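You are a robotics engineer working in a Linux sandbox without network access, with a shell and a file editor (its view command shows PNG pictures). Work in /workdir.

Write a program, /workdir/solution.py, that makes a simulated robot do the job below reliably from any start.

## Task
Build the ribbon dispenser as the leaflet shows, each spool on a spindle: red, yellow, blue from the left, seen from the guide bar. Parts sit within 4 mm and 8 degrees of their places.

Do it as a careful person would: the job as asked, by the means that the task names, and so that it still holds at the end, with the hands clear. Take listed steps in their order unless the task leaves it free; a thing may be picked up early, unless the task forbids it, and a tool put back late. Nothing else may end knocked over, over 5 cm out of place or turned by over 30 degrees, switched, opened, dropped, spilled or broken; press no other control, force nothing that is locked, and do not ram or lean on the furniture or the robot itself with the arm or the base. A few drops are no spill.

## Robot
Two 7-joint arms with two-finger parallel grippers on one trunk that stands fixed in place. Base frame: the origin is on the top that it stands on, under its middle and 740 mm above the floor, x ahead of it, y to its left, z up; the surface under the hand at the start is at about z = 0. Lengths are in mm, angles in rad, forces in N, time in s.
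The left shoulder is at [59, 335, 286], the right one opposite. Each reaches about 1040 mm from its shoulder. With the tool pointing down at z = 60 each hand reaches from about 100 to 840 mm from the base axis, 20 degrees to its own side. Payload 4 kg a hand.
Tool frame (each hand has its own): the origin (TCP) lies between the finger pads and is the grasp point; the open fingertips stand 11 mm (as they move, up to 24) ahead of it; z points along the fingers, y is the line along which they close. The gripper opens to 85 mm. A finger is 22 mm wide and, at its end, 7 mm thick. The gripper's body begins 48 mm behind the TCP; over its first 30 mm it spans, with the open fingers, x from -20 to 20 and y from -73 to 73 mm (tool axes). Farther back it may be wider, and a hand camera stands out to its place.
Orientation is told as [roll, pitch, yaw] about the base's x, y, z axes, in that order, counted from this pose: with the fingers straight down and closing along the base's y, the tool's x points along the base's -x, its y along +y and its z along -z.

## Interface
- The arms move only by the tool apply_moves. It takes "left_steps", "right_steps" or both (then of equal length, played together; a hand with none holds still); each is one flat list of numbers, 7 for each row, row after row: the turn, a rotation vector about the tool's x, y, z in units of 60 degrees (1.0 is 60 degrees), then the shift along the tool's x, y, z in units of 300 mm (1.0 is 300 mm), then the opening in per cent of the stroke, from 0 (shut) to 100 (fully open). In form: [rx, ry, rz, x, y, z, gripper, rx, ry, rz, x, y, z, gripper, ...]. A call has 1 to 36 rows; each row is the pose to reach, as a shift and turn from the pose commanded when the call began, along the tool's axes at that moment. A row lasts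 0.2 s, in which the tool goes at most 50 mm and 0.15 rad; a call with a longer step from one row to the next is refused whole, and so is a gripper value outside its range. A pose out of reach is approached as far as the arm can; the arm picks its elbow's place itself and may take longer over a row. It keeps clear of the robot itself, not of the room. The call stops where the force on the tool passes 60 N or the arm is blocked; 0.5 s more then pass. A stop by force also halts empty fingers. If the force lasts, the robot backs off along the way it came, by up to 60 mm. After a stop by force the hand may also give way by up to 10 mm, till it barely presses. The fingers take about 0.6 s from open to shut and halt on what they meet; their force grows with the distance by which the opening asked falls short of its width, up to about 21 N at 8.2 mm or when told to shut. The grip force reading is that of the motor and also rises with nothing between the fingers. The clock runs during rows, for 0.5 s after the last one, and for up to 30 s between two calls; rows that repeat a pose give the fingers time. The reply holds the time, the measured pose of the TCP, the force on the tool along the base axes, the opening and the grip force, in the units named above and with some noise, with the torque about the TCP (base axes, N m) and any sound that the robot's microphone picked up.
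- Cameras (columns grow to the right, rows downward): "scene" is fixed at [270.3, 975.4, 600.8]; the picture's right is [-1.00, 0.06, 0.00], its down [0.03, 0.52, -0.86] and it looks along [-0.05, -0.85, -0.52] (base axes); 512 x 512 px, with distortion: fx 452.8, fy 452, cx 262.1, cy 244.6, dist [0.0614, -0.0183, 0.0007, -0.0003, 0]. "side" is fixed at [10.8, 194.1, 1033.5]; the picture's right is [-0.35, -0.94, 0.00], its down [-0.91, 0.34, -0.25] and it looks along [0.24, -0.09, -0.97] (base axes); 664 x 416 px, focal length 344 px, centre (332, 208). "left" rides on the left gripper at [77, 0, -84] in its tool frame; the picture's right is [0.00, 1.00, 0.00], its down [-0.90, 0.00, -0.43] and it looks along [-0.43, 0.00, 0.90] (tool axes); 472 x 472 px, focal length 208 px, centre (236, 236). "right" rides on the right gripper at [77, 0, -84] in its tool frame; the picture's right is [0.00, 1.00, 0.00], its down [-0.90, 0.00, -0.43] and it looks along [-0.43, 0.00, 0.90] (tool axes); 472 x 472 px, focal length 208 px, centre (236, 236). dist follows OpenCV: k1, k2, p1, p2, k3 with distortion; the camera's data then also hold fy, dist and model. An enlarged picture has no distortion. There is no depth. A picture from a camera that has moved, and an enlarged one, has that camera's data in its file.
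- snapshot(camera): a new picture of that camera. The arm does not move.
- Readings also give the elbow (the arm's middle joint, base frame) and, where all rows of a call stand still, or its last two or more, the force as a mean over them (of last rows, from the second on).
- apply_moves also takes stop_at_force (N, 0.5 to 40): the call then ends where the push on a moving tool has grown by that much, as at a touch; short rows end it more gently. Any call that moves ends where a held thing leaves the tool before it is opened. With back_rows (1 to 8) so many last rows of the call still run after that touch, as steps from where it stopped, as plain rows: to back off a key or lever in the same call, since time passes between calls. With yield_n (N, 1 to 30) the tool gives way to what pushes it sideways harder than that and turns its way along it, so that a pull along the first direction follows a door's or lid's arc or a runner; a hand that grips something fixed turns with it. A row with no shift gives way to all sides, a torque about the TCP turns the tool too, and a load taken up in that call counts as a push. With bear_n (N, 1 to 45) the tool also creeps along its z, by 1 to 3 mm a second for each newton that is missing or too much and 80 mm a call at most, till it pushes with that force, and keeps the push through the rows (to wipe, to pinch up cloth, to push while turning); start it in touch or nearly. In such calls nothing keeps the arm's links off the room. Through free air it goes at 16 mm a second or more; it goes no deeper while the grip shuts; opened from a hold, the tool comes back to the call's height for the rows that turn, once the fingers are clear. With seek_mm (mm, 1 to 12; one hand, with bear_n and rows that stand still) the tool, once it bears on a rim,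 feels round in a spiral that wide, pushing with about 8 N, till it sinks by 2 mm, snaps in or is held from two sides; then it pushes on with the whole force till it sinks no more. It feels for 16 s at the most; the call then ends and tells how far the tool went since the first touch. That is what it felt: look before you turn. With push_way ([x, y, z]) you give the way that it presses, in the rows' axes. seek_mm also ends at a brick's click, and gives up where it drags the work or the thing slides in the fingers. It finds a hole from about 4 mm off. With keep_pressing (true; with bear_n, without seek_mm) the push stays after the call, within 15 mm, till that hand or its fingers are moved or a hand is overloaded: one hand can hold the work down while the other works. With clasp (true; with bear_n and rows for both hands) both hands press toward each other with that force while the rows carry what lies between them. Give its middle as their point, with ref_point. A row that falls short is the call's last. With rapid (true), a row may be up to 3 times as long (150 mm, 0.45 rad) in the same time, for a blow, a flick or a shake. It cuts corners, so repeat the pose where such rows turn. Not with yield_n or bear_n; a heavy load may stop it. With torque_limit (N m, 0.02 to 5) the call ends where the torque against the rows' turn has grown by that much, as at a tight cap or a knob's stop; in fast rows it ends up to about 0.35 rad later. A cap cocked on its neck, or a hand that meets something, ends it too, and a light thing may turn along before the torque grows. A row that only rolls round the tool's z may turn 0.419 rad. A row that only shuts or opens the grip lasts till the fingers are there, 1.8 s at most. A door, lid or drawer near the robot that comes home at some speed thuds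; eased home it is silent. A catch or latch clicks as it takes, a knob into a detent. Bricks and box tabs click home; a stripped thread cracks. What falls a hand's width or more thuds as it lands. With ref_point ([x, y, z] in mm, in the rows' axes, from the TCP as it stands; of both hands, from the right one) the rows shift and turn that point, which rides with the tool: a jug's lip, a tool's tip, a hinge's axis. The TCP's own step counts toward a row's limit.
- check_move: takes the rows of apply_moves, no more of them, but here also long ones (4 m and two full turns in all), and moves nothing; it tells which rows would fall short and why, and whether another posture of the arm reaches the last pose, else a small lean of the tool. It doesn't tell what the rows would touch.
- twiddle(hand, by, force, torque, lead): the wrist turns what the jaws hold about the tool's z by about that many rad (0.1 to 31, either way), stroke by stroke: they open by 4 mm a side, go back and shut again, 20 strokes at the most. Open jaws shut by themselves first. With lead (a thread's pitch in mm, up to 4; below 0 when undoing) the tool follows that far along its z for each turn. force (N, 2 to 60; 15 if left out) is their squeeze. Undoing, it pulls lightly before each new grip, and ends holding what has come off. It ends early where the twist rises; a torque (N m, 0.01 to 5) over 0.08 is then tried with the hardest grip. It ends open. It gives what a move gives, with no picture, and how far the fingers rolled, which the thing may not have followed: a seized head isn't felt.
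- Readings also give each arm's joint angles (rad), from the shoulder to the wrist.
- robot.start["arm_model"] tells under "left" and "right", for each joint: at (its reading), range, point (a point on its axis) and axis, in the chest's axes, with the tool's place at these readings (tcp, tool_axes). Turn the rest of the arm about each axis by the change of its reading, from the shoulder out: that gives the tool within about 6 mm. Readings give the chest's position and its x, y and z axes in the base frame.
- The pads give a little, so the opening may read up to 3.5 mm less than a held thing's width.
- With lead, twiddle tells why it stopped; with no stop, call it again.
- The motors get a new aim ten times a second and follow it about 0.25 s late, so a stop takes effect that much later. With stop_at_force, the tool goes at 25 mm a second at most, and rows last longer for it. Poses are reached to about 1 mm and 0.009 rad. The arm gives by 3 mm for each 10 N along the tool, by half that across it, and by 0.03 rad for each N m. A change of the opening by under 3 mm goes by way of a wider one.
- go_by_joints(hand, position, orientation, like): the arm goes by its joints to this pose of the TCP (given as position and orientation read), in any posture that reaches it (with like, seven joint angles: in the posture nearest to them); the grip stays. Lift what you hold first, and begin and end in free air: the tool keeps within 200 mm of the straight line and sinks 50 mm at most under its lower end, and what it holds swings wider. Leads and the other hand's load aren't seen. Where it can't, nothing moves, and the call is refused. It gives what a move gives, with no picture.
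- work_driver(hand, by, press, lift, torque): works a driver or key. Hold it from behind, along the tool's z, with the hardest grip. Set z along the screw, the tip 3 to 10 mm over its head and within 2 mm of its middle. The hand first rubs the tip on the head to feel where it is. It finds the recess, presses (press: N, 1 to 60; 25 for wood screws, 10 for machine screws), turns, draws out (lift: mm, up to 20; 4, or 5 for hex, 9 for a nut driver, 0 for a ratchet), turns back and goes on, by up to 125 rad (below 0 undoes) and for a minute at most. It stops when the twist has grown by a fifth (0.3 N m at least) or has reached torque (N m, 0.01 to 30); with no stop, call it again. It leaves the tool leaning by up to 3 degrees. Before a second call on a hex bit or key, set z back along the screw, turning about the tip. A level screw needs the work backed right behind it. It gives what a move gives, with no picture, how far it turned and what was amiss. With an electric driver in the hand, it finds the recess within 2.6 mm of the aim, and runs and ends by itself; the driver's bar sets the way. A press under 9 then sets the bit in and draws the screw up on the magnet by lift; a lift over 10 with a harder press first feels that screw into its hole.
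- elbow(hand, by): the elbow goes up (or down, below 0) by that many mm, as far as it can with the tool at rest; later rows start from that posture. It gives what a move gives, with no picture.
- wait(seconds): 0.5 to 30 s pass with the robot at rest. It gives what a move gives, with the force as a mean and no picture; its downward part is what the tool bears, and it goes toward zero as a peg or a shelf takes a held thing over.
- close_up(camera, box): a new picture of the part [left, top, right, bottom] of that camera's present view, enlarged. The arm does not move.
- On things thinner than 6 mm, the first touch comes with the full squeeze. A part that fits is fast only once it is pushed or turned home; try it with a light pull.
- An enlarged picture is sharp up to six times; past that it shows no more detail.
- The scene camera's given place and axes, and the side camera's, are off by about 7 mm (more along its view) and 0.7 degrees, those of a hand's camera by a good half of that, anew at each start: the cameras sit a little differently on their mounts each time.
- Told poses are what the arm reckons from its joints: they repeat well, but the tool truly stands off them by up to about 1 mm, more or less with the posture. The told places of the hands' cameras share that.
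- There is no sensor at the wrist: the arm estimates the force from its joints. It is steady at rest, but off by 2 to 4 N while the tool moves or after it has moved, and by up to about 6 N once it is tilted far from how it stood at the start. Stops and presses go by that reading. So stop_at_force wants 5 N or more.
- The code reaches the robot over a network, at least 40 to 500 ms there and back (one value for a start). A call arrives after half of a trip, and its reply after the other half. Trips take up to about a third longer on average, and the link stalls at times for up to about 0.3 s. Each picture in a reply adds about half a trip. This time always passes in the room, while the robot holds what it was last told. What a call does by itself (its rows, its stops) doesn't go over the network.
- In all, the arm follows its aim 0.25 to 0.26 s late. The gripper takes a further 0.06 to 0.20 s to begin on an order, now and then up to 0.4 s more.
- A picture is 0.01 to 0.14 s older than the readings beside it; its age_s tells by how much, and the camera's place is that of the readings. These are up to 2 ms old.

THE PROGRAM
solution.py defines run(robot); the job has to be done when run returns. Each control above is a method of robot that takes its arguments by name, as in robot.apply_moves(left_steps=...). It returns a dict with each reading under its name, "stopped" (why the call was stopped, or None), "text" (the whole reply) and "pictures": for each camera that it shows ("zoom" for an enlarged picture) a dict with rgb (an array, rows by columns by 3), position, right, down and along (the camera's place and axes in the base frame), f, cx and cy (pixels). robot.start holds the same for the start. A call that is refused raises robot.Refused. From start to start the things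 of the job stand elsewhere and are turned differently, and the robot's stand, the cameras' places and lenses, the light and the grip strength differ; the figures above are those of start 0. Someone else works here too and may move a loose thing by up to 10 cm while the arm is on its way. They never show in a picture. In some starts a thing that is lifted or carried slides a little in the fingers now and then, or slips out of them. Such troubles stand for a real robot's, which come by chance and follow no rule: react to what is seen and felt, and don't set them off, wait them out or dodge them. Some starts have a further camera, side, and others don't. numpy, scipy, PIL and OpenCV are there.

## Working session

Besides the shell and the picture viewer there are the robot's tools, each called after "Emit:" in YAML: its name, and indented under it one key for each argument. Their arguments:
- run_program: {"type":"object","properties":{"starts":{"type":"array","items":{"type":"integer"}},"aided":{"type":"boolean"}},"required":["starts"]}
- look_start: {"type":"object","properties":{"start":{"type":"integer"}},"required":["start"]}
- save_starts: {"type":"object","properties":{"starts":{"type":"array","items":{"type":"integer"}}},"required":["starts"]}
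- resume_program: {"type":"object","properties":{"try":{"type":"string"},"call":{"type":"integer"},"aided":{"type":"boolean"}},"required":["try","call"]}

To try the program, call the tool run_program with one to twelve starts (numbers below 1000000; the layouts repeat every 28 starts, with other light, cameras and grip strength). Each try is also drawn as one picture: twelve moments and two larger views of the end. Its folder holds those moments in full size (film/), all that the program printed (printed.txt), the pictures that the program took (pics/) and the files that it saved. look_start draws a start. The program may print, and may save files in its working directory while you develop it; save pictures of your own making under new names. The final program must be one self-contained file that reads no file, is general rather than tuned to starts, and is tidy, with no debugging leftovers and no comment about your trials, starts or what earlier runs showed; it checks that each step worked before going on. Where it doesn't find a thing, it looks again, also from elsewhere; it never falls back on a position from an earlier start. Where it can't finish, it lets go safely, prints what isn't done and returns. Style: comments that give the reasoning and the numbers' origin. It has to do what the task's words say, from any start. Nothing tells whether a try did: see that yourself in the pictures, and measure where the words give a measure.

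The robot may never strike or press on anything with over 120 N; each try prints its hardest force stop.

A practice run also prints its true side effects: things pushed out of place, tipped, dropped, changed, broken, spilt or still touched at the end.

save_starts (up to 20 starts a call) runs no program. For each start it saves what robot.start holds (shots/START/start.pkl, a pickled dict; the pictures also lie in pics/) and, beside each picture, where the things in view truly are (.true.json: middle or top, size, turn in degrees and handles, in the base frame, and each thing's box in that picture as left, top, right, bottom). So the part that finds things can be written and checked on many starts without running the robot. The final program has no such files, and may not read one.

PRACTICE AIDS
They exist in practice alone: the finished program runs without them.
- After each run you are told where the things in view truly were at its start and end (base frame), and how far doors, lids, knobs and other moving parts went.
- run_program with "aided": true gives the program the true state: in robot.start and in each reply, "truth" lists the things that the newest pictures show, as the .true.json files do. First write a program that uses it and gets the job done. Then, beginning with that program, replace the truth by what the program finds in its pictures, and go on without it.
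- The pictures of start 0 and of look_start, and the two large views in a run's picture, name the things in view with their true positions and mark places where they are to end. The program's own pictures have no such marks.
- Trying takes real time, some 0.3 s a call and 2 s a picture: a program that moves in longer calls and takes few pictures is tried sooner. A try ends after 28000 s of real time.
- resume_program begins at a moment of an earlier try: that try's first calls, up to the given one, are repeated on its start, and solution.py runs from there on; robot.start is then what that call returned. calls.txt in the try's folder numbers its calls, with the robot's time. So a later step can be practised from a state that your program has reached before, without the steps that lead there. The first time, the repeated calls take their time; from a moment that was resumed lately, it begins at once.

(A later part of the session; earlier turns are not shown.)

Emit:
run_program:
  starts: [1400,1401,1402,1403,1404,1405,1406,1407,1408,1409,1410,1411]

```text
start 1400: the program ran to its end; ended at 976 s after 408 calls; force stops 0; side effects: none; picture: runs/026_start1400/film.png
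truly, at the start (base frame, mm): dispenser base middle [359.0, 312.0, 11.0], turned -42.0 degrees; dispenser cheek middle [216.0, 195.0, 37.0], turned -146.0 degrees; dispenser cheek middle [123.0, 62.0, 37.0], turned 58.0 degrees; dispenser cheek middle [87.0, 186.0, 37.0], turned -104.0 degrees; dispenser cheek middle [84.0, -106.0, 37.0], turned -103.0 degrees; spool spindle middle [235.0, -71.0, 20.0], turned 135.0 degrees; red ribbon spool middle [525.0, 353.0, 38.0], turned 132.0 degrees; spool spindle middle [266.0, -102.0, 20.0], turned -44.0 degrees; yellow ribbon spool middle [584.0, 288.0, 38.0], turned 132.0 degrees; spool spindle middle [299.0, -134.0, 20.0], turned 136.0 degrees; blue ribbon spool middle [465.0, 417.0, 38.0], turned 132.0 degrees; guide bar middle [356.0, 78.0, 10.0], turned 74.0 degrees; leaflet middle [556.0, 25.0, 133.0], turned -131.0 degrees; spindle rest middle [267.0, -102.0, 10.0], turned -135.0 degrees; spool rest middle [523.0, 354.0, 8.0], turned -138.0 degrees
truly, at the end (base frame, mm): dispenser base middle [359.0, 312.0, 11.0], turned -42.0 degrees; dispenser cheek middle [412.0, 263.0, 47.0], turned 138.0 degrees; dispenser cheek middle [306.0, 360.0, 47.0], turned 138.0 degrees; dispenser cheek middle [377.0, 295.0, 47.0], turned 138.0 degrees; dispenser cheek middle [341.0, 328.0, 47.0], turned 137.0 degrees; spool spindle middle [351.0, 302.0, 68.0], turned 48.0 degrees; red ribbon spool middle [387.0, 271.0, 67.0], turned -132.0 degrees; spool spindle middle [316.0, 335.0, 68.0], turned -133.0 degrees; yellow ribbon spool middle [351.0, 302.0, 67.0], turned 48.0 degrees; spool spindle middle [387.0, 271.0, 68.0], turned -132.0 degrees; blue ribbon spool middle [316.0, 335.0, 67.0], turned -133.0 degrees; guide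 bar middle [380.0, 335.0, 52.0], turned 138.0 degrees; spool rest middle [523.0, 354.0, 8.0], turned -138.0 degrees; leaflet middle [556.0, 25.0, 133.0], turned -131.0 degrees
Trouble: the right arm on its way: the cheek has left the fingers.
Trouble: the left arm on its way: the spindle has left the fingers.
The dispenser is built.

start 1401: the program ran to its end; ended at 677 s after 338 calls; force stops 0; side effects: none; picture: runs/026_start1401/film.png
truly, at the start (base frame, mm): dispenser base middle [256.0, 277.0, 11.0], turned 116.0 degrees; dispenser cheek middle [124.0, 48.0, 37.0], turned -96.0 degrees; dispenser cheek middle [96.0, -51.0, 37.0], turned 66.0 degrees; dispenser cheek middle [248.0, -74.0, 37.0], turned -88.0 degrees; dispenser cheek middle [138.0, -119.0, 37.0], turned -111.0 degrees; spool spindle middle [345.0, -62.0, 20.0], turned -165.0 degrees; red ribbon spool middle [304.0, 474.0, 38.0], turned -175.0 degrees; spool spindle middle [387.0, -50.0, 20.0], turned 16.0 degrees; yellow ribbon spool middle [392.0, 482.0, 38.0], turned -175.0 degrees; spool spindle middle [432.0, -39.0, 20.0], turned -164.0 degrees; blue ribbon spool middle [216.0, 467.0, 38.0], turned -175.0 degrees; guide bar middle [424.0, 282.0, 10.0], turned -92.0 degrees; spindle rest middle [388.0, -50.0, 10.0], turned -75.0 degrees; spool rest middle [302.0, 474.0, 8.0], turned -85.0 degrees; leaflet middle [578.0, 255.0, 133.0], turned -91.0 degrees; ribbon carton middle [610.0, 650.0, 40.0], turned -87.0 degrees
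truly, at the end (base frame, mm): dispenser base middle [256.0, 277.0, 11.0], turned 116.0 degrees; dispenser cheek middle [224.0, 341.0, 47.0], turned 116.0 degrees; dispenser cheek middle [245.0, 298.0, 47.0], turned 116.0 degrees; dispenser cheek middle [267.0, 256.0, 47.0], turned 116.0 degrees; dispenser cheek middle [288.0, 212.0, 47.0], turned 116.0 degrees; spool spindle middle [224.0, 315.0, 68.0], turned -154.0 degrees; red ribbon spool middle [266.0, 228.0, 67.0], turned -154.0 degrees; spool spindle middle [245.0, 271.0, 68.0], turned -154.0 degrees; yellow ribbon spool middle [245.0, 272.0, 67.0], turned -154.0 degrees; spool spindle middle [266.0, 229.0, 68.0], turned -154.0 degrees; blue ribbon spool middle [224.0, 315.0, 67.0], turned -154.0 degrees; guide bar middle [284.0, 291.0, 52.0], turned 116.0 degrees; spool rest middle [302.0, 474.0, 8.0], turned -85.0 degrees; leaflet middle [578.0, 255.0, 133.0], turned -91.0 degrees; spindle rest middle [387.0, -50.0, 10.0], turned -75.0 degrees
The dispenser is built.

start 1402: the program ran to its end; ended at 953 s after 390 calls; force stops 0; side effects: none; picture: runs/026_start1402/film.png
truly, at the start (base frame, mm): dispenser base middle [191.0, -174.0, 11.0], turned 17.0 degrees; dispenser cheek middle [350.0, -380.0, 37.0], turned -46.0 degrees; dispenser cheek middle [399.0, -399.0, 37.0], turned 147.0 degrees; dispenser cheek middle [568.0, -338.0, 37.0], turned -69.0 degrees; dispenser cheek middle [516.0, -448.0, 37.0], turned -27.0 degrees; spool spindle middle [474.0, -230.0, 20.0], turned -169.0 degrees; red ribbon spool middle [96.0, -48.0, 38.0], turned -131.0 degrees; spool spindle middle [517.0, -222.0, 20.0], turned 12.0 degrees; yellow ribbon spool middle [154.0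, 18.0, 38.0], turned -131.0 degrees; spool spindle middle [563.0, -213.0, 20.0], turned -168.0 degrees; blue ribbon spool middle [38.0, -114.0, 38.0], turned -131.0 degrees; guide bar middle [435.0, -164.0, 10.0], turned 46.0 degrees; leaflet middle [558.0, 58.0, 133.0], turned -43.0 degrees; spindle rest middle [518.0, -222.0, 10.0], turned -79.0 degrees
truly, at the end (base frame, mm): dispenser base middle [191.0, -174.0, 11.0], turned 17.0 degrees; dispenser cheek middle [214.0, -168.0, 47.0], turned 17.0 degrees; dispenser cheek middle [122.0, -195.0, 47.0], turned 17.0 degrees; dispenser cheek middle [260.0, -154.0, 47.0], turned 17.0 degrees; dispenser cheek middle [168.0, -182.0, 47.0], turned 17.0 degrees; spool spindle middle [188.0, -163.0, 68.0], turned 107.0 degrees; red ribbon spool middle [141.0, -178.0, 67.0], turned 107.0 degrees; spool spindle middle [234.0, -149.0, 68.0], turned -73.0 degrees; yellow ribbon spool middle [188.0, -163.0, 67.0], turned 107.0 degrees; spool spindle middle [142.0, -178.0, 68.0], turned 107.0 degrees; blue ribbon spool middle [233.0, -149.0, 67.0], turned -73.0 degrees; guide bar middle [200.0, -204.0, 52.0], turned -163.0 degrees; spool rest middle [95.0, -49.0, 8.0], turned -41.0 degrees; spindle rest middle [517.0, -222.0, 10.0], turned -79.0 degrees; leaflet middle [558.0, 58.0, 133.0], turned -43.0 degrees
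The dispenser is built.

start 1403: the program ran to its end; ended at 592 s after 329 calls; force stops 0; side effects: none; picture: runs/026_start1403/film.png
truly, at the start (base frame, mm): dispenser base middle [316.0, 54.0, 11.0], turned 166.0 degrees; dispenser cheek middle [172.0, 15.0, 37.0], turned -162.0 degrees; dispenser cheek middle [101.0, 147.0, 37.0], turned -36.0 degrees; dispenser cheek middle [90.0, 38.0, 37.0], turned 155.0 degrees; dispenser cheek middle [27.0, 152.0, 37.0], turned 174.0 degrees; spool spindle middle [170.0, -71.0, 20.0], turned 109.0 degrees; red ribbon spool middle [553.0, 61.0, 38.0], turned 116.0 degrees; spool spindle middle [185.0, -113.0, 20.0], turned -70.0 degrees; yellow ribbon spool middle [591.0, -18.0, 38.0], turned 116.0 degrees; spool spindle middle [200.0, -156.0, 20.0], turned 110.0 degrees; blue ribbon spool middle [514.0, 140.0, 38.0], turned 116.0 degrees; guide bar middle [343.0, -142.0, 10.0], turned -27.0 degrees; leaflet middle [450.0, -334.0, 133.0], turned -177.0 degrees; spool rest middle [552.0, 63.0, 8.0], turned -154.0 degrees; spindle rest middle [185.0, -113.0, 10.0], turned -161.0 degrees
truly, at the end (base frame, mm): dispenser base middle [316.0, 54.0, 11.0], turned 166.0 degrees; dispenser cheek middle [386.0, 37.0, 47.0], turned 166.0 degrees; dispenser cheek middle [339.0, 48.0, 47.0], turned 167.0 degrees; dispenser cheek middle [246.0, 71.0, 47.0], turned 166.0 degrees; dispenser cheek middle [292.0, 60.0, 47.0], turned 166.0 degrees; spool spindle middle [360.0, 31.0, 68.0], turned -104.0 degrees; red ribbon spool middle [360.0, 31.0, 67.0], turned -104.0 degrees; spool spindle middle [313.0, 42.0, 68.0], turned 76.0 degrees; yellow ribbon spool middle [313.0, 42.0, 67.0], turned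 76.0 degrees; spool spindle middle [267.0, 54.0, 68.0], turned 76.0 degrees; blue ribbon spool middle [267.0, 54.0, 67.0], turned -104.0 degrees; guide bar middle [323.0, 84.0, 52.0], turned -14.0 degrees; spindle rest middle [185.0, -114.0, 10.0], turned -161.0 degrees; spool rest middle [552.0, 63.0, 8.0], turned -154.0 degrees; leaflet middle [450.0, -334.0, 133.0], turned -177.0 degrees
Trouble: the bar has slid in the fingers.
The dispenser is built.

start 1404: the program ran to its end; ended at 819 s after 385 calls; force stops 0; side effects: none; picture: runs/026_start1404/film.png
truly, at the start (base frame, mm): dispenser base middle [237.0, 245.0, 11.0], turned -173.0 degrees; dispenser cheek middle [214.0, -36.0, 37.0], turned -101.0 degrees; dispenser cheek middle [146.0, -92.0, 37.0], turned 114.0 degrees; dispenser cheek middle [281.0, -133.0, 37.0], turned -75.0 degrees; dispenser cheek middle [122.0, -217.0, 37.0], turned -83.0 degrees; spool spindle middle [238.0, 17.0, 20.0], turned -169.0 degrees; red ribbon spool middle [250.0, 395.0, 38.0], turned 167.0 degrees; spool spindle middle [281.0, 26.0, 20.0], turned 12.0 degrees; yellow ribbon spool middle [335.0, 376.0, 38.0], turned 167.0 degrees; spool spindle middle [326.0, 35.0, 20.0], turned -168.0 degrees; blue ribbon spool middle [164.0, 415.0, 38.0], turned 167.0 degrees; guide bar middle [392.0, 97.0, 10.0], turned -101.0 degrees; spindle rest middle [281.0, 26.0, 10.0], turned -79.0 degrees; leaflet middle [557.0, 234.0, 133.0], turned -91.0 degrees; spool rest middle [247.0, 396.0, 8.0], turned -103.0 degrees; ribbon carton middle [660.0, 600.0, 40.0], turned -87.0 degrees
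truly, at the end (base frame, mm): dispenser base middle [237.0, 245.0, 11.0], turned -173.0 degrees; dispenser cheek middle [261.0, 248.0, 47.0], turned -173.0 degrees; dispenser cheek middle [213.0, 242.0, 47.0], turned -173.0 degrees; dispenser cheek middle [165.0, 236.0, 47.0], turned -173.0 degrees; dispenser cheek middle [309.0, 254.0, 47.0], turned -173.0 degrees; spool spindle middle [191.0, 227.0, 68.0], turned -83.0 degrees; red ribbon spool middle [285.0, 239.0, 67.0], turned -82.0 degrees; spool spindle middle [238.0, 232.0, 68.0], turned 97.0 degrees; yellow ribbon spool middle [239.0, 232.0, 67.0], turned 97.0 degrees; spool spindle middle [286.0, 239.0, 68.0], turned 98.0 degrees; blue ribbon spool middle [191.0, 227.0, 67.0], turned 97.0 degrees; guide bar middle [233.0, 276.0, 52.0], turned -173.0 degrees; spool rest middle [247.0, 396.0, 8.0], turned -103.0 degrees; spindle rest middle [281.0, 26.0, 10.0], turned -79.0 degrees; leaflet middle [557.0, 234.0, 133.0], turned -91.0 degrees
Trouble: the cheek does not go into its place.
Trouble: the cheek has slid in the fingers.
Trouble: the bar is not where it should be.
The dispenser is built.

start 1405: the program ran to its end; ended at 678 s after 339 calls; force stops 0; side effects: none; picture: runs/026_start1405/film.png
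truly, at the start (base frame, mm): dispenser base middle [181.0, 239.0, 11.0], turned -132.0 degrees; dispenser cheek middle [79.0, 118.0, 37.0], turned -133.0 degrees; dispenser cheek middle [33.0, 99.0, 37.0], turned 59.0 degrees; dispenser cheek middle [92.0, -126.0, 37.0], turned -159.0 degrees; dispenser cheek middle [18.0, -155.0, 37.0], turned -117.0 degrees; spool spindle middle [133.0, -58.0, 20.0], turned 171.0 degrees; red ribbon spool middle [432.0, 322.0, 38.0], turned 156.0 degrees; spool spindle middle [176.0, -65.0, 20.0], turned -8.0 degrees; yellow ribbon spool middle [512.0, 287.0, 38.0], turned 156.0 degrees; spool spindle middle [222.0, -72.0, 20.0], turned 172.0 degrees; blue ribbon spool middle [351.0, 358.0, 38.0], turned 156.0 degrees; guide bar middle [322.0, 42.0, 10.0], turned 66.0 degrees; leaflet middle [526.0, -95.0, 133.0], turned -134.0 degrees; spindle rest middle [177.0, -65.0, 10.0], turned -99.0 degrees; spool rest middle [430.0, 323.0, 8.0], turned -114.0 degrees
truly, at the end (base frame, mm): dispenser base middle [181.0, 239.0, 11.0], turned -132.0 degrees; dispenser cheek middle [132.0, 186.0, 47.0], turned 48.0 degrees; dispenser cheek middle [229.0, 293.0, 47.0], turned 48.0 degrees; dispenser cheek middle [197.0, 257.0, 47.0], turned 48.0 degrees; dispenser cheek middle [164.0, 222.0, 47.0], turned 48.0 degrees; spool spindle middle [203.0, 283.0, 68.0], turned 138.0 degrees; red ribbon spool middle [139.0, 211.0, 67.0], turned 139.0 degrees; spool spindle middle [139.0, 212.0, 68.0], turned 139.0 degrees; yellow ribbon spool middle [171.0, 248.0, 67.0], turned 138.0 degrees; spool spindle middle [171.0, 247.0, 68.0], turned 138.0 degrees; blue ribbon spool middle [203.0, 282.0, 67.0], turned 138.0 degrees; guide bar middle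 [204.0, 218.0, 52.0], turned 48.0 degrees; spool rest middle [430.0, 323.0, 8.0], turned -114.0 degrees; spindle rest middle [177.0, -65.0, 10.0], turned -99.0 degrees
The dispenser is built.

start 1406: the program ran to its end; ended at 661 s after 326 calls; force stops 0; side effects: none; picture: runs/026_start1406/film.png
truly, at the start (base frame, mm): dispenser base middle [415.0, 25.0, 11.0], turned 2.0 degrees; dispenser cheek middle [239.0, -6.0, 37.0], turned 169.0 degrees; dispenser cheek middle [227.0, 125.0, 37.0], turned -26.0 degrees; dispenser cheek middle [111.0, 160.0, 37.0], turned 157.0 degrees; dispenser cheek middle [-8.0, 170.0, 37.0], turned 162.0 degrees; spool spindle middle [172.0, -74.0, 20.0], turned 59.0 degrees; red ribbon spool middle [610.0, 17.0, 38.0], turned 96.0 degrees; spool spindle middle [150.0, -112.0, 20.0], turned -119.0 degrees; yellow ribbon spool middle [619.0, -70.0, 38.0], turned 96.0 degrees; spool spindle middle [126.0, -152.0, 20.0], turned 60.0 degrees; blue ribbon spool middle [602.0, 105.0, 38.0], turned 96.0 degrees; guide bar middle [382.0, -157.0, 10.0], turned -155.0 degrees; leaflet middle [435.0, -330.0, 133.0], turned 176.0 degrees; spool rest middle [610.0, 20.0, 8.0], turned -174.0 degrees; spindle rest middle [149.0, -113.0, 10.0], turned 149.0 degrees
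truly, at the end (base frame, mm): dispenser base middle [415.0, 25.0, 11.0], turned 2.0 degrees; dispenser cheek middle [343.0, 22.0, 47.0], turned 2.0 degrees; dispenser cheek middle [391.0, 24.0, 47.0], turned 2.0 degrees; dispenser cheek middle [439.0, 26.0, 47.0], turned 2.0 degrees; dispenser cheek middle [487.0, 27.0, 47.0], turned 2.0 degrees; spool spindle middle [366.0, 35.0, 68.0], turned 93.0 degrees; red ribbon spool middle [366.0, 35.0, 67.0], turned 93.0 degrees; spool spindle middle [414.0, 37.0, 68.0], turned -88.0 degrees; yellow ribbon spool middle [415.0, 37.0, 67.0], turned 92.0 degrees; spool spindle middle [463.0, 38.0, 68.0], turned 91.0 degrees; blue ribbon spool middle [463.0, 38.0, 67.0], turned 91.0 degrees; guide bar middle [416.0, -6.0, 52.0], turned -178.0 degrees; spool rest middle [610.0, 19.0, 8.0], turned -174.0 degrees; spindle rest middle [149.0, -114.0, 10.0], turned 150.0 degrees; leaflet middle [435.0, -330.0, 133.0], turned 176.0 degrees
The dispenser is built.

start 1407: the program ran to its end; ended at 695 s after 357 calls; force stops 0; side effects: none; picture: runs/026_start1407/film.png
truly, at the start (base frame, mm): dispenser base middle [254.0, -6.0, 11.0], turned 56.0 degrees; dispenser cheek middle [128.0, -212.0, 37.0], turned -100.0 degrees; dispenser cheek middle [141.0, -160.0, 37.0], turned 69.0 degrees; dispenser cheek middle [215.0, -289.0, 37.0], turned -110.0 degrees; dispenser cheek middle [367.0, -414.0, 37.0], turned -117.0 degrees; spool spindle middle [337.0, -250.0, 20.0], turned 160.0 degrees; red ribbon spool middle [239.0, 228.0, 38.0], turned -157.0 degrees; spool spindle middle [378.0, -265.0, 20.0], turned -19.0 degrees; yellow ribbon spool middle [320.0, 262.0, 38.0], turned -157.0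 degrees; spool spindle middle [422.0, -281.0, 20.0], turned 161.0 degrees; blue ribbon spool middle [158.0, 194.0, 38.0], turned -157.0 degrees; guide bar middle [417.0, -121.0, 10.0], turned -104.0 degrees; leaflet middle [626.0, -14.0, 133.0], turned -93.0 degrees; bow carton middle [660.0, -480.0, 55.0], turned -98.0 degrees; spindle rest middle [379.0, -265.0, 10.0], turned -110.0 degrees; spool rest middle [237.0, 227.0, 8.0], turned -67.0 degrees
truly, at the end (base frame, mm): dispenser base middle [254.0, -7.0, 11.0], turned 56.0 degrees; dispenser cheek middle [241.0, -27.0, 47.0], turned 56.0 degrees; dispenser cheek middle [268.0, 13.0, 47.0], turned 56.0 degrees; dispenser cheek middle [213.0, -66.0, 47.0], turned 56.0 degrees; dispenser cheek middle [294.0, 53.0, 47.0], turned 56.0 degrees; spool spindle middle [271.0, 39.0, 68.0], turned -33.0 degrees; red ribbon spool middle [217.0, -39.0, 67.0], turned -35.0 degrees; spool spindle middle [243.0, 0.0, 68.0], turned -34.0 degrees; yellow ribbon spool middle [243.0, -1.0, 67.0], turned -34.0 degrees; spool spindle middle [217.0, -39.0, 68.0], turned -34.0 degrees; blue ribbon spool middle [270.0, 39.0, 67.0], turned -33.0 degrees; guide bar middle [279.0, -24.0, 52.0], turned 56.0 degrees; spool rest middle [238.0, 227.0, 8.0], turned -67.0 degrees; spindle rest middle [378.0, -265.0, 10.0], turned -110.0 degrees; leaflet middle [626.0, -14.0, 133.0], turned -93.0 degrees
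Trouble: the cheek does not go into its place.
Trouble: the cheek has slid in the fingers.
The dispenser is built.

start 1408: the program ran to its end; ended at 708 s after 325 calls; force stops 0; side effects: none; picture: runs/026_start1408/film.png
truly, at the start (base frame, mm): dispenser base middle [333.0, 64.0, 11.0], turned 111.0 degrees; dispenser cheek middle [189.0, 135.0, 37.0], turned 163.0 degrees; dispenser cheek middle [104.0, 150.0, 37.0], turned 21.0 degrees; dispenser cheek middle [193.0, 28.0, 37.0], turned -143.0 degrees; dispenser cheek middle [34.0, 179.0, 37.0], turned 161.0 degrees; spool spindle middle [171.0, -95.0, 20.0], turned 70.0 degrees; red ribbon spool middle [607.0, 32.0, 38.0], turned 120.0 degrees; spool spindle middle [156.0, -136.0, 20.0], turned -109.0 degrees; yellow ribbon spool middle [651.0, -44.0, 38.0], turned 120.0 degrees; spool spindle middle [140.0, -180.0, 20.0], turned 71.0 degrees; blue ribbon spool middle [564.0, 109.0, 38.0], turned 120.0 degrees; guide bar middle [325.0, -134.0, 10.0], turned 166.0 degrees; leaflet middle [460.0, -316.0, 133.0], turned 175.0 degrees; spool rest middle [606.0, 34.0, 8.0], turned -150.0 degrees; spindle rest middle [156.0, -137.0, 10.0], turned 160.0 degrees
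truly, at the end (base frame, mm): dispenser base middle [333.0, 64.0, 11.0], turned 111.0 degrees; dispenser cheek middle [307.0, 131.0, 47.0], turned -69.0 degrees; dispenser cheek middle [324.0, 86.0, 47.0], turned -69.0 degrees; dispenser cheek middle [341.0, 41.0, 47.0], turned -69.0 degrees; dispenser cheek middle [358.0, -3.0, 47.0], turned -69.0 degrees; spool spindle middle [327.0, 113.0, 68.0], turned -159.0 degrees; red ribbon spool middle [327.0, 113.0, 67.0], turned 21.0 degrees; spool spindle middle [361.0, 23.0, 68.0], turned -159.0 degrees; yellow ribbon spool middle [344.0, 69.0, 67.0], turned -159.0 degrees; spool spindle middle [344.0, 68.0, 68.0], turned 21.0 degrees; blue ribbon spool middle [361.0, 24.0, 67.0], turned 21.0 degrees; guide bar middle [304.0, 54.0, 52.0], turned -69.0 degrees; spindle rest middle [156.0, -137.0, 10.0], turned 160.0 degrees; spool rest middle [606.0, 34.0, 8.0], turned -150.0 degrees; leaflet middle [460.0, -316.0, 133.0], turned 175.0 degrees
The dispenser is built.

start 1409: the program ran to its end; ended at 700 s after 365 calls; force stops 0; side effects: none; picture: runs/026_start1409/film.png
truly, at the start (base frame, mm): dispenser base middle [231.0, 242.0, 11.0], turned 42.0 degrees; dispenser cheek middle [198.0, 6.0, 37.0], turned -79.0 degrees; dispenser cheek middle [306.0, 17.0, 37.0], turned 73.0 degrees; dispenser cheek middle [281.0, -98.0, 37.0], turned -91.0 degrees; dispenser cheek middle [165.0, -93.0, 37.0], turned -106.0 degrees; spool spindle middle [327.0, -44.0, 20.0], turned -175.0 degrees; red ribbon spool middle [289.0, 406.0, 38.0], turned -180.0 degrees; spool spindle middle [370.0, -40.0, 20.0], turned 7.0 degrees; yellow ribbon spool middle [377.0, 406.0, 38.0], turned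 -180.0 degrees; spool spindle middle [416.0, -35.0, 20.0], turned -173.0 degrees; blue ribbon spool middle [201.0, 405.0, 38.0], turned -180.0 degrees; guide bar middle [430.0, 123.0, 10.0], turned 94.0 degrees; spindle rest middle [371.0, -40.0, 10.0], turned -84.0 degrees; leaflet middle [577.0, 265.0, 133.0], turned -88.0 degrees; spool rest middle [287.0, 406.0, 8.0], turned -90.0 degrees; ribbon carton middle [610.0, 650.0, 40.0], turned -87.0 degrees
truly, at the end (base frame, mm): dispenser base middle [231.0, 242.0, 11.0], turned 42.0 degrees; dispenser cheek middle [249.0, 258.0, 47.0], turned -138.0 degrees; dispenser cheek middle [178.0, 194.0, 47.0], turned -138.0 degrees; dispenser cheek middle [213.0, 226.0, 47.0], turned -138.0 degrees; dispenser cheek middle [284.0, 290.0, 47.0], turned -138.0 degrees; spool spindle middle [204.0, 201.0, 68.0], turned 132.0 degrees; red ribbon spool middle [275.0, 265.0, 67.0], turned 132.0 degrees; spool spindle middle [239.0, 233.0, 68.0], turned 132.0 degrees; yellow ribbon spool middle [239.0, 233.0, 67.0], turned 132.0 degrees; spool spindle middle [275.0, 265.0, 68.0], turned 132.0 degrees; blue ribbon spool middle [204.0, 202.0, 67.0], turned 132.0 degrees; guide bar middle [210.0, 265.0, 52.0], turned 42.0 degrees; spool rest middle [287.0, 406.0, 8.0], turned -90.0 degrees; leaflet middle [577.0, 265.0, 133.0], turned -88.0 degrees; spindle rest middle [371.0, -40.0, 10.0], turned -84.0 degrees
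Trouble: drawing back: the cheek has left the fingers.
Trouble: the cheek has slid in the fingers.
The dispenser is built.

start 1410: the program ran to its end; ended at 639 s after 335 calls; force stops 0; side effects: none; picture: runs/026_start1410/film.png
truly, at the start (base frame, mm): dispenser base middle [184.0, 169.0, 11.0], turned -10.0 degrees; dispenser cheek middle [180.0, 30.0, 37.0], turned -51.0 degrees; dispenser cheek middle [142.0, -50.0, 37.0], turned 86.0 degrees; dispenser cheek middle [212.0, -98.0, 37.0], turned -108.0 degrees; dispenser cheek middle [101.0, -125.0, 37.0], turned -64.0 degrees; spool spindle middle [290.0, -30.0, 20.0], turned -161.0 degrees; red ribbon spool middle [222.0, 482.0, 38.0], turned -160.0 degrees; spool spindle middle [331.0, -16.0, 20.0], turned 21.0 degrees; yellow ribbon spool middle [304.0, 512.0, 38.0], turned -160.0 degrees; spool spindle middle [374.0, 0.0, 20.0], turned -160.0 degrees; blue ribbon spool middle [139.0, 451.0, 38.0], turned -160.0 degrees; guide bar middle [358.0, 131.0, 10.0], turned 100.0 degrees; ribbon carton middle [610.0, 650.0, 40.0], turned -87.0 degrees; spindle rest middle [331.0, -15.0, 10.0], turned -71.0 degrees; spool rest middle [220.0, 481.0, 8.0], turned -70.0 degrees; leaflet middle [535.0, 292.0, 133.0], turned -94.0 degrees
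truly, at the end (base frame, mm): dispenser base middle [184.0, 169.0, 11.0], turned -10.0 degrees; dispenser cheek middle [208.0, 165.0, 47.0], turned 170.0 degrees; dispenser cheek middle [113.0, 182.0, 47.0], turned 170.0 degrees; dispenser cheek middle [160.0, 173.0, 47.0], turned 170.0 degrees; dispenser cheek middle [255.0, 157.0, 47.0], turned 170.0 degrees; spool spindle middle [230.0, 150.0, 68.0], turned -100.0 degrees; red ribbon spool middle [229.0, 150.0, 67.0], turned -100.0 degrees; spool spindle middle [181.0, 157.0, 68.0], turned 80.0 degrees; yellow ribbon spool middle [181.0, 157.0, 67.0], turned 80.0 degrees; spool spindle middle [135.0, 166.0, 68.0], turned 80.0 degrees; blue ribbon spool middle [135.0, 166.0, 67.0], turned -100.0 degrees; guide bar middle [190.0, 199.0, 52.0], turned -10.0 degrees; spindle rest middle [331.0, -15.0, 10.0], turned -71.0 degrees; spool rest middle [220.0, 481.0, 8.0], turned -70.0 degrees; leaflet middle [535.0, 292.0, 133.0], turned -94.0 degrees
The dispenser is built.

start 1411: the program ran to its end; ended at 999 s after 434 calls; force stops 0; side effects: none; picture: runs/026_start1411/film.png
truly, at the start (base frame, mm): dispenser base middle [245.0, 229.0, 11.0], turned 177.0 degrees; dispenser cheek middle [126.0, 47.0, 37.0], turned -98.0 degrees; dispenser cheek middle [235.0, -32.0, 37.0], turned 106.0 degrees; dispenser cheek middle [122.0, -116.0, 37.0], turned -124.0 degrees; dispenser cheek middle [260.0, -130.0, 37.0], turned -103.0 degrees; spool spindle middle [341.0, -81.0, 20.0], turned -175.0 degrees; red ribbon spool middle [256.0, 389.0, 38.0], turned 178.0 degrees; spool spindle middle [384.0, -76.0, 20.0], turned 7.0 degrees; yellow ribbon spool middle [344.0, 386.0,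 38.0], turned 178.0 degrees; spool spindle middle [430.0, -72.0, 20.0], turned -174.0 degrees; blue ribbon spool middle [168.0, 392.0, 38.0], turned 178.0 degrees; guide bar middle [436.0, 144.0, 10.0], turned 77.0 degrees; spindle rest middle [385.0, -76.0, 10.0], turned -84.0 degrees; spool rest middle [254.0, 389.0, 8.0], turned -92.0 degrees; leaflet middle [618.0, 236.0, 133.0], turned -95.0 degrees; ribbon carton middle [660.0, 600.0, 40.0], turned -87.0 degrees
truly, at the end (base frame, mm): dispenser base middle [245.0, 230.0, 11.0], turned 177.0 degrees; dispenser cheek middle [269.0, 228.0, 47.0], turned 177.0 degrees; dispenser cheek middle [173.0, 235.0, 47.0], turned 177.0 degrees; dispenser cheek middle [317.0, 226.0, 47.0], turned 177.0 degrees; dispenser cheek middle [221.0, 231.0, 47.0], turned 176.0 degrees; spool spindle middle [292.0, 215.0, 68.0], turned 87.0 degrees; red ribbon spool middle [291.0, 215.0, 67.0], turned 87.0 degrees; spool spindle middle [244.0, 217.0, 68.0], turned 86.0 degrees; yellow ribbon spool middle [244.0, 217.0, 67.0], turned 86.0 degrees; spool spindle middle [196.0, 221.0, 68.0], turned 85.0 degrees; blue ribbon spool middle [195.0, 221.0, 67.0], turned -95.0 degrees; guide bar middle [246.0, 261.0, 52.0], turned 177.0 degrees; spool rest middle [254.0, 389.0, 8.0], turned -92.0 degrees; leaflet middle [618.0, 236.0, 133.0], turned -95.0 degrees; spindle rest middle [385.0, -76.0, 10.0], turned -85.0 degrees
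Trouble: the cheek does not go into its place.
Trouble: the cheek has slid in the fingers.
Trouble: the right arm on its way: the cheek has left the fingers.
Trouble: the spindle has shifted in the blue spool.
The dispenser is built.
```

```bash
cd /workdir; cp solution.py /tmp/final_v22.py; ls runs/026_start1411; ls runs/026_start1411/film | head -20; grep -rl "truly" runs/026_start1411 | head; tail -3 runs/026_start1411/calls.txt | cut -c1-300
```

```text
calls.txt
film
film.png
pics
printed.txt
solution.py
00_0s.png
01_37s.png
02_75s.png
03_132s.png
04_173s.png
05_218s.png
06_293s.png
07_394s.png
08_506s.png
09_627s.png
10_815s.png
11_999s.png
runs/026_start1411/solution.py
432 998.2 s go_by_joints
433 998.5 s snapshot
434 999.0 s close_up
```

View /workdir/runs/026_start1411/film.png

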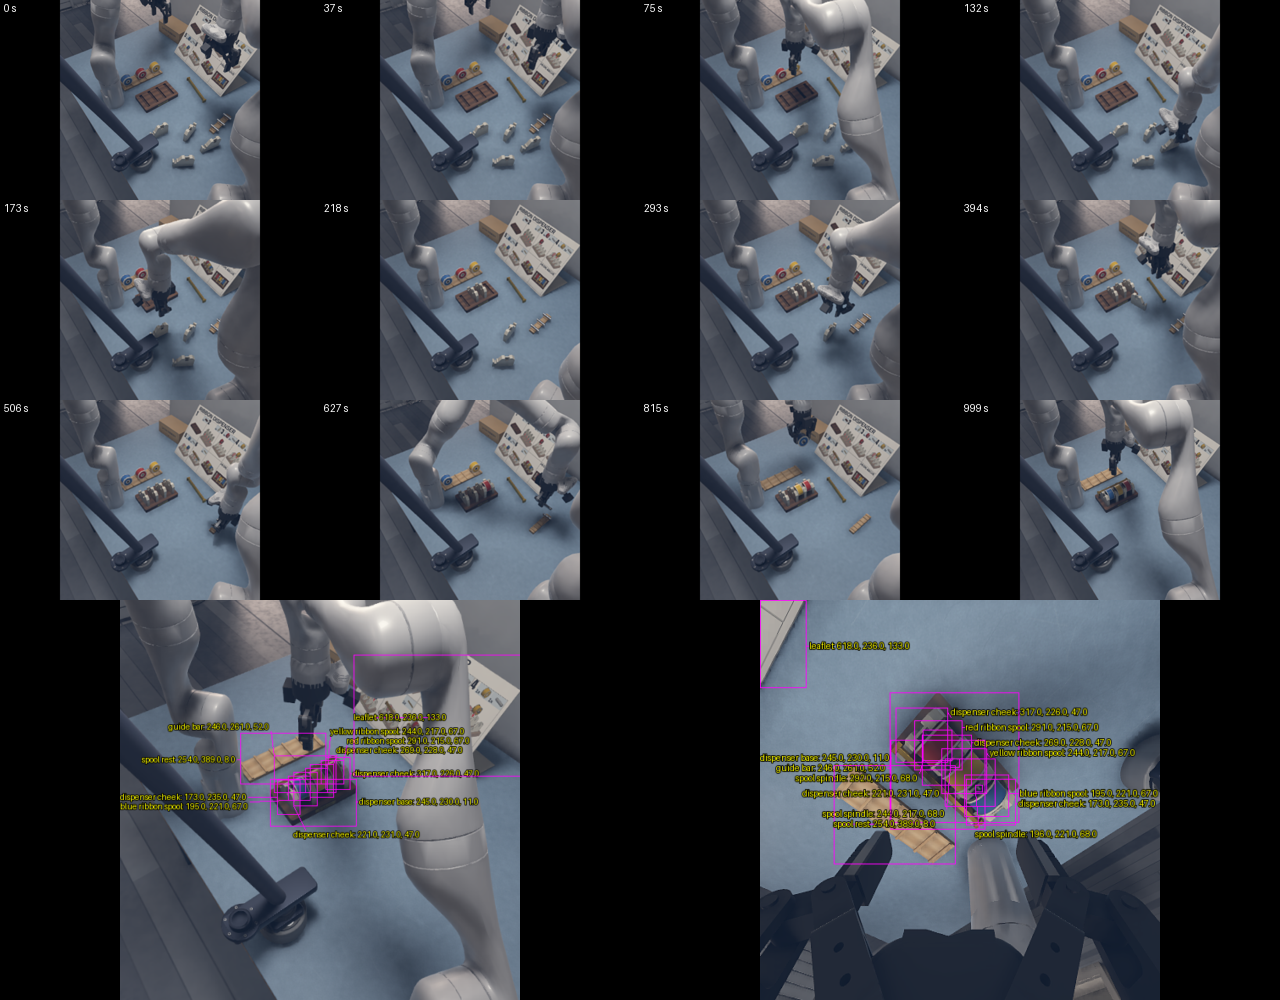

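```bash
cd /workdir; cmp solution.py /tmp/final_v22.py && echo same; cat > dev/checkend.py <<'EOF'
"""stdin: start | base x y yaw | 4 cheeks x y yaw | 3 spindles x y yaw | red, yellow, blue x y yaw | bar x y yaw"""
import sys,numpy as np
for line in sys.stdin:
    if not line.strip(): continue
    v=np.array(line.replace('|',' ').split(),float); start=int(v[0]); P=v[1:].reshape(12,3)
    base,cheeks,spindles,spools,bar=P[0],P[1:5],P[5:8],P[8:11],P[11]
    yaw=base[2]
    def local(p,yaw):
        a=np.radians(yaw); d=p[:2]-base[:2]; return np.array([d[0]*np.cos(a)+d[1]*np.sin(a),-d[0]*np.sin(a)+d[1]*np.cos(a)])
    if local(bar,yaw)[1]>0: yaw+=180      # the bar marks the front (-y); from there, -x is on the left
    ang=lambda a,m:abs((a+m/2)%m-m/2)
    by_x=lambda Q:sorted(Q,key=lambda p:local(p,yaw)[0])
    off=[np.linalg.norm(local(p,yaw)-t) for p,t in zip([*by_x(cheeks),*by_x(spindles),*spools,bar],[(x,0) for x in(-72,-24,24,72)]+[(x,12) for x in(-48,0,48)]*2+[(0,-31)])]
    turn=[ang(p[2]-yaw,360) for p in cheeks]+[ang(p[2]-yaw-90,180) for p in [*spindles,*spools]]+[ang(bar[2]-yaw,180)]
    print(start,'worst %.1f mm, %.0f deg'%(max(off),max(turn)),'OK' if max(off)<4 and max(turn)<8 else 'BAD')
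EOF
python3 dev/checkend.py <<'EOF'
1400|359 312 -42|412 263 138 306 360 138 377 295 138 341 328 137|351 302 48 316 335 -133 387 271 -132|387 271 -132 351 302 48 316 335 -133|380 335 138
1401|256 277 116|224 341 116 245 298 116 267 256 116 288 212 116|224 315 -154 245 271 -154 266 229 -154|266 228 -154 245 272 -154 224 315 -154|284 291 116
1402|191 -174 17|214 -168 17 122 -195 17 260 -154 17 168 -182 17|188 -163 107 234 -149 -73 142 -178 107|141 -178 107 188 -163 107 233 -149 -73|200 -204 -163
1403|316 54 166|386 37 166 339 48 167 246 71 166 292 60 166|360 31 -104 313 42 76 267 54 76|360 31 -104 313 42 76 267 54 -104|323 84 -14
1404|237 245 -173|261 248 -173 213 242 -173 165 236 -173 309 254 -173|191 227 -83 238 232 97 286 239 98|285 239 -82 239 232 97 191 227 97|233 276 -173
1405|181 239 -132|132 186 48 229 293 48 197 257 48 164 222 48|203 283 138 139 212 139 171 247 138|139 211 139 171 248 138 203 282 138|204 218 48
1406|415 25 2|343 22 2 391 24 2 439 26 2 487 27 2|366 35 93 414 37 -88 463 38 91|366 35 93 415 37 92 463 38 91|416 -6 -178
1407|254 -7 56|241 -27 56 268 13 56 213 -66 56 294 53 56|271 39 -33 243 0 -34 217 -39 -34|217 -39 -35 243 -1 -34 270 39 -33|279 -24 56
1408|333 64 111|307 131 -69 324 86 -69 341 41 -69 358 -3 -69|327 113 -159 361 23 -159 344 68 21|327 113 21 344 69 -159 361 24 21|304 54 -69
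1409|231 242 42|249 258 -138 178 194 -138 213 226 -138 284 290 -138|204 201 132 239 233 132 275 265 132|275 265 132 239 233 132 204 202 132|210 265 42
1410|184 169 -10|208 165 170 113 182 170 160 173 170 255 157 170|230 150 -100 181 157 80 135 166 80|229 150 -100 181 157 80 135 166 -100|190 199 -10
1411|245 230 177|269 228 177 173 235 177 317 226 177 221 231 176|292 215 87 244 217 86 196 221 85|291 215 87 244 217 86 195 221 -95|246 261 177
EOF
```

```text
same
1400 worst 1.1 mm, 1 deg OK
1401 worst 0.8 mm, 0 deg OK
1402 worst 1.6 mm, 0 deg OK
1403 worst 0.7 mm, 1 deg OK
1404 worst 1.2 mm, 1 deg OK
1405 worst 1.5 mm, 1 deg OK
1406 worst 0.8 mm, 1 deg OK
1407 worst 1.3 mm, 1 deg OK
1408 worst 1.1 mm, 0 deg OK
1409 worst 1.2 mm, 0 deg OK
1410 worst 1.4 mm, 0 deg OK
1411 worst 1.5 mm, 2 deg OK
```

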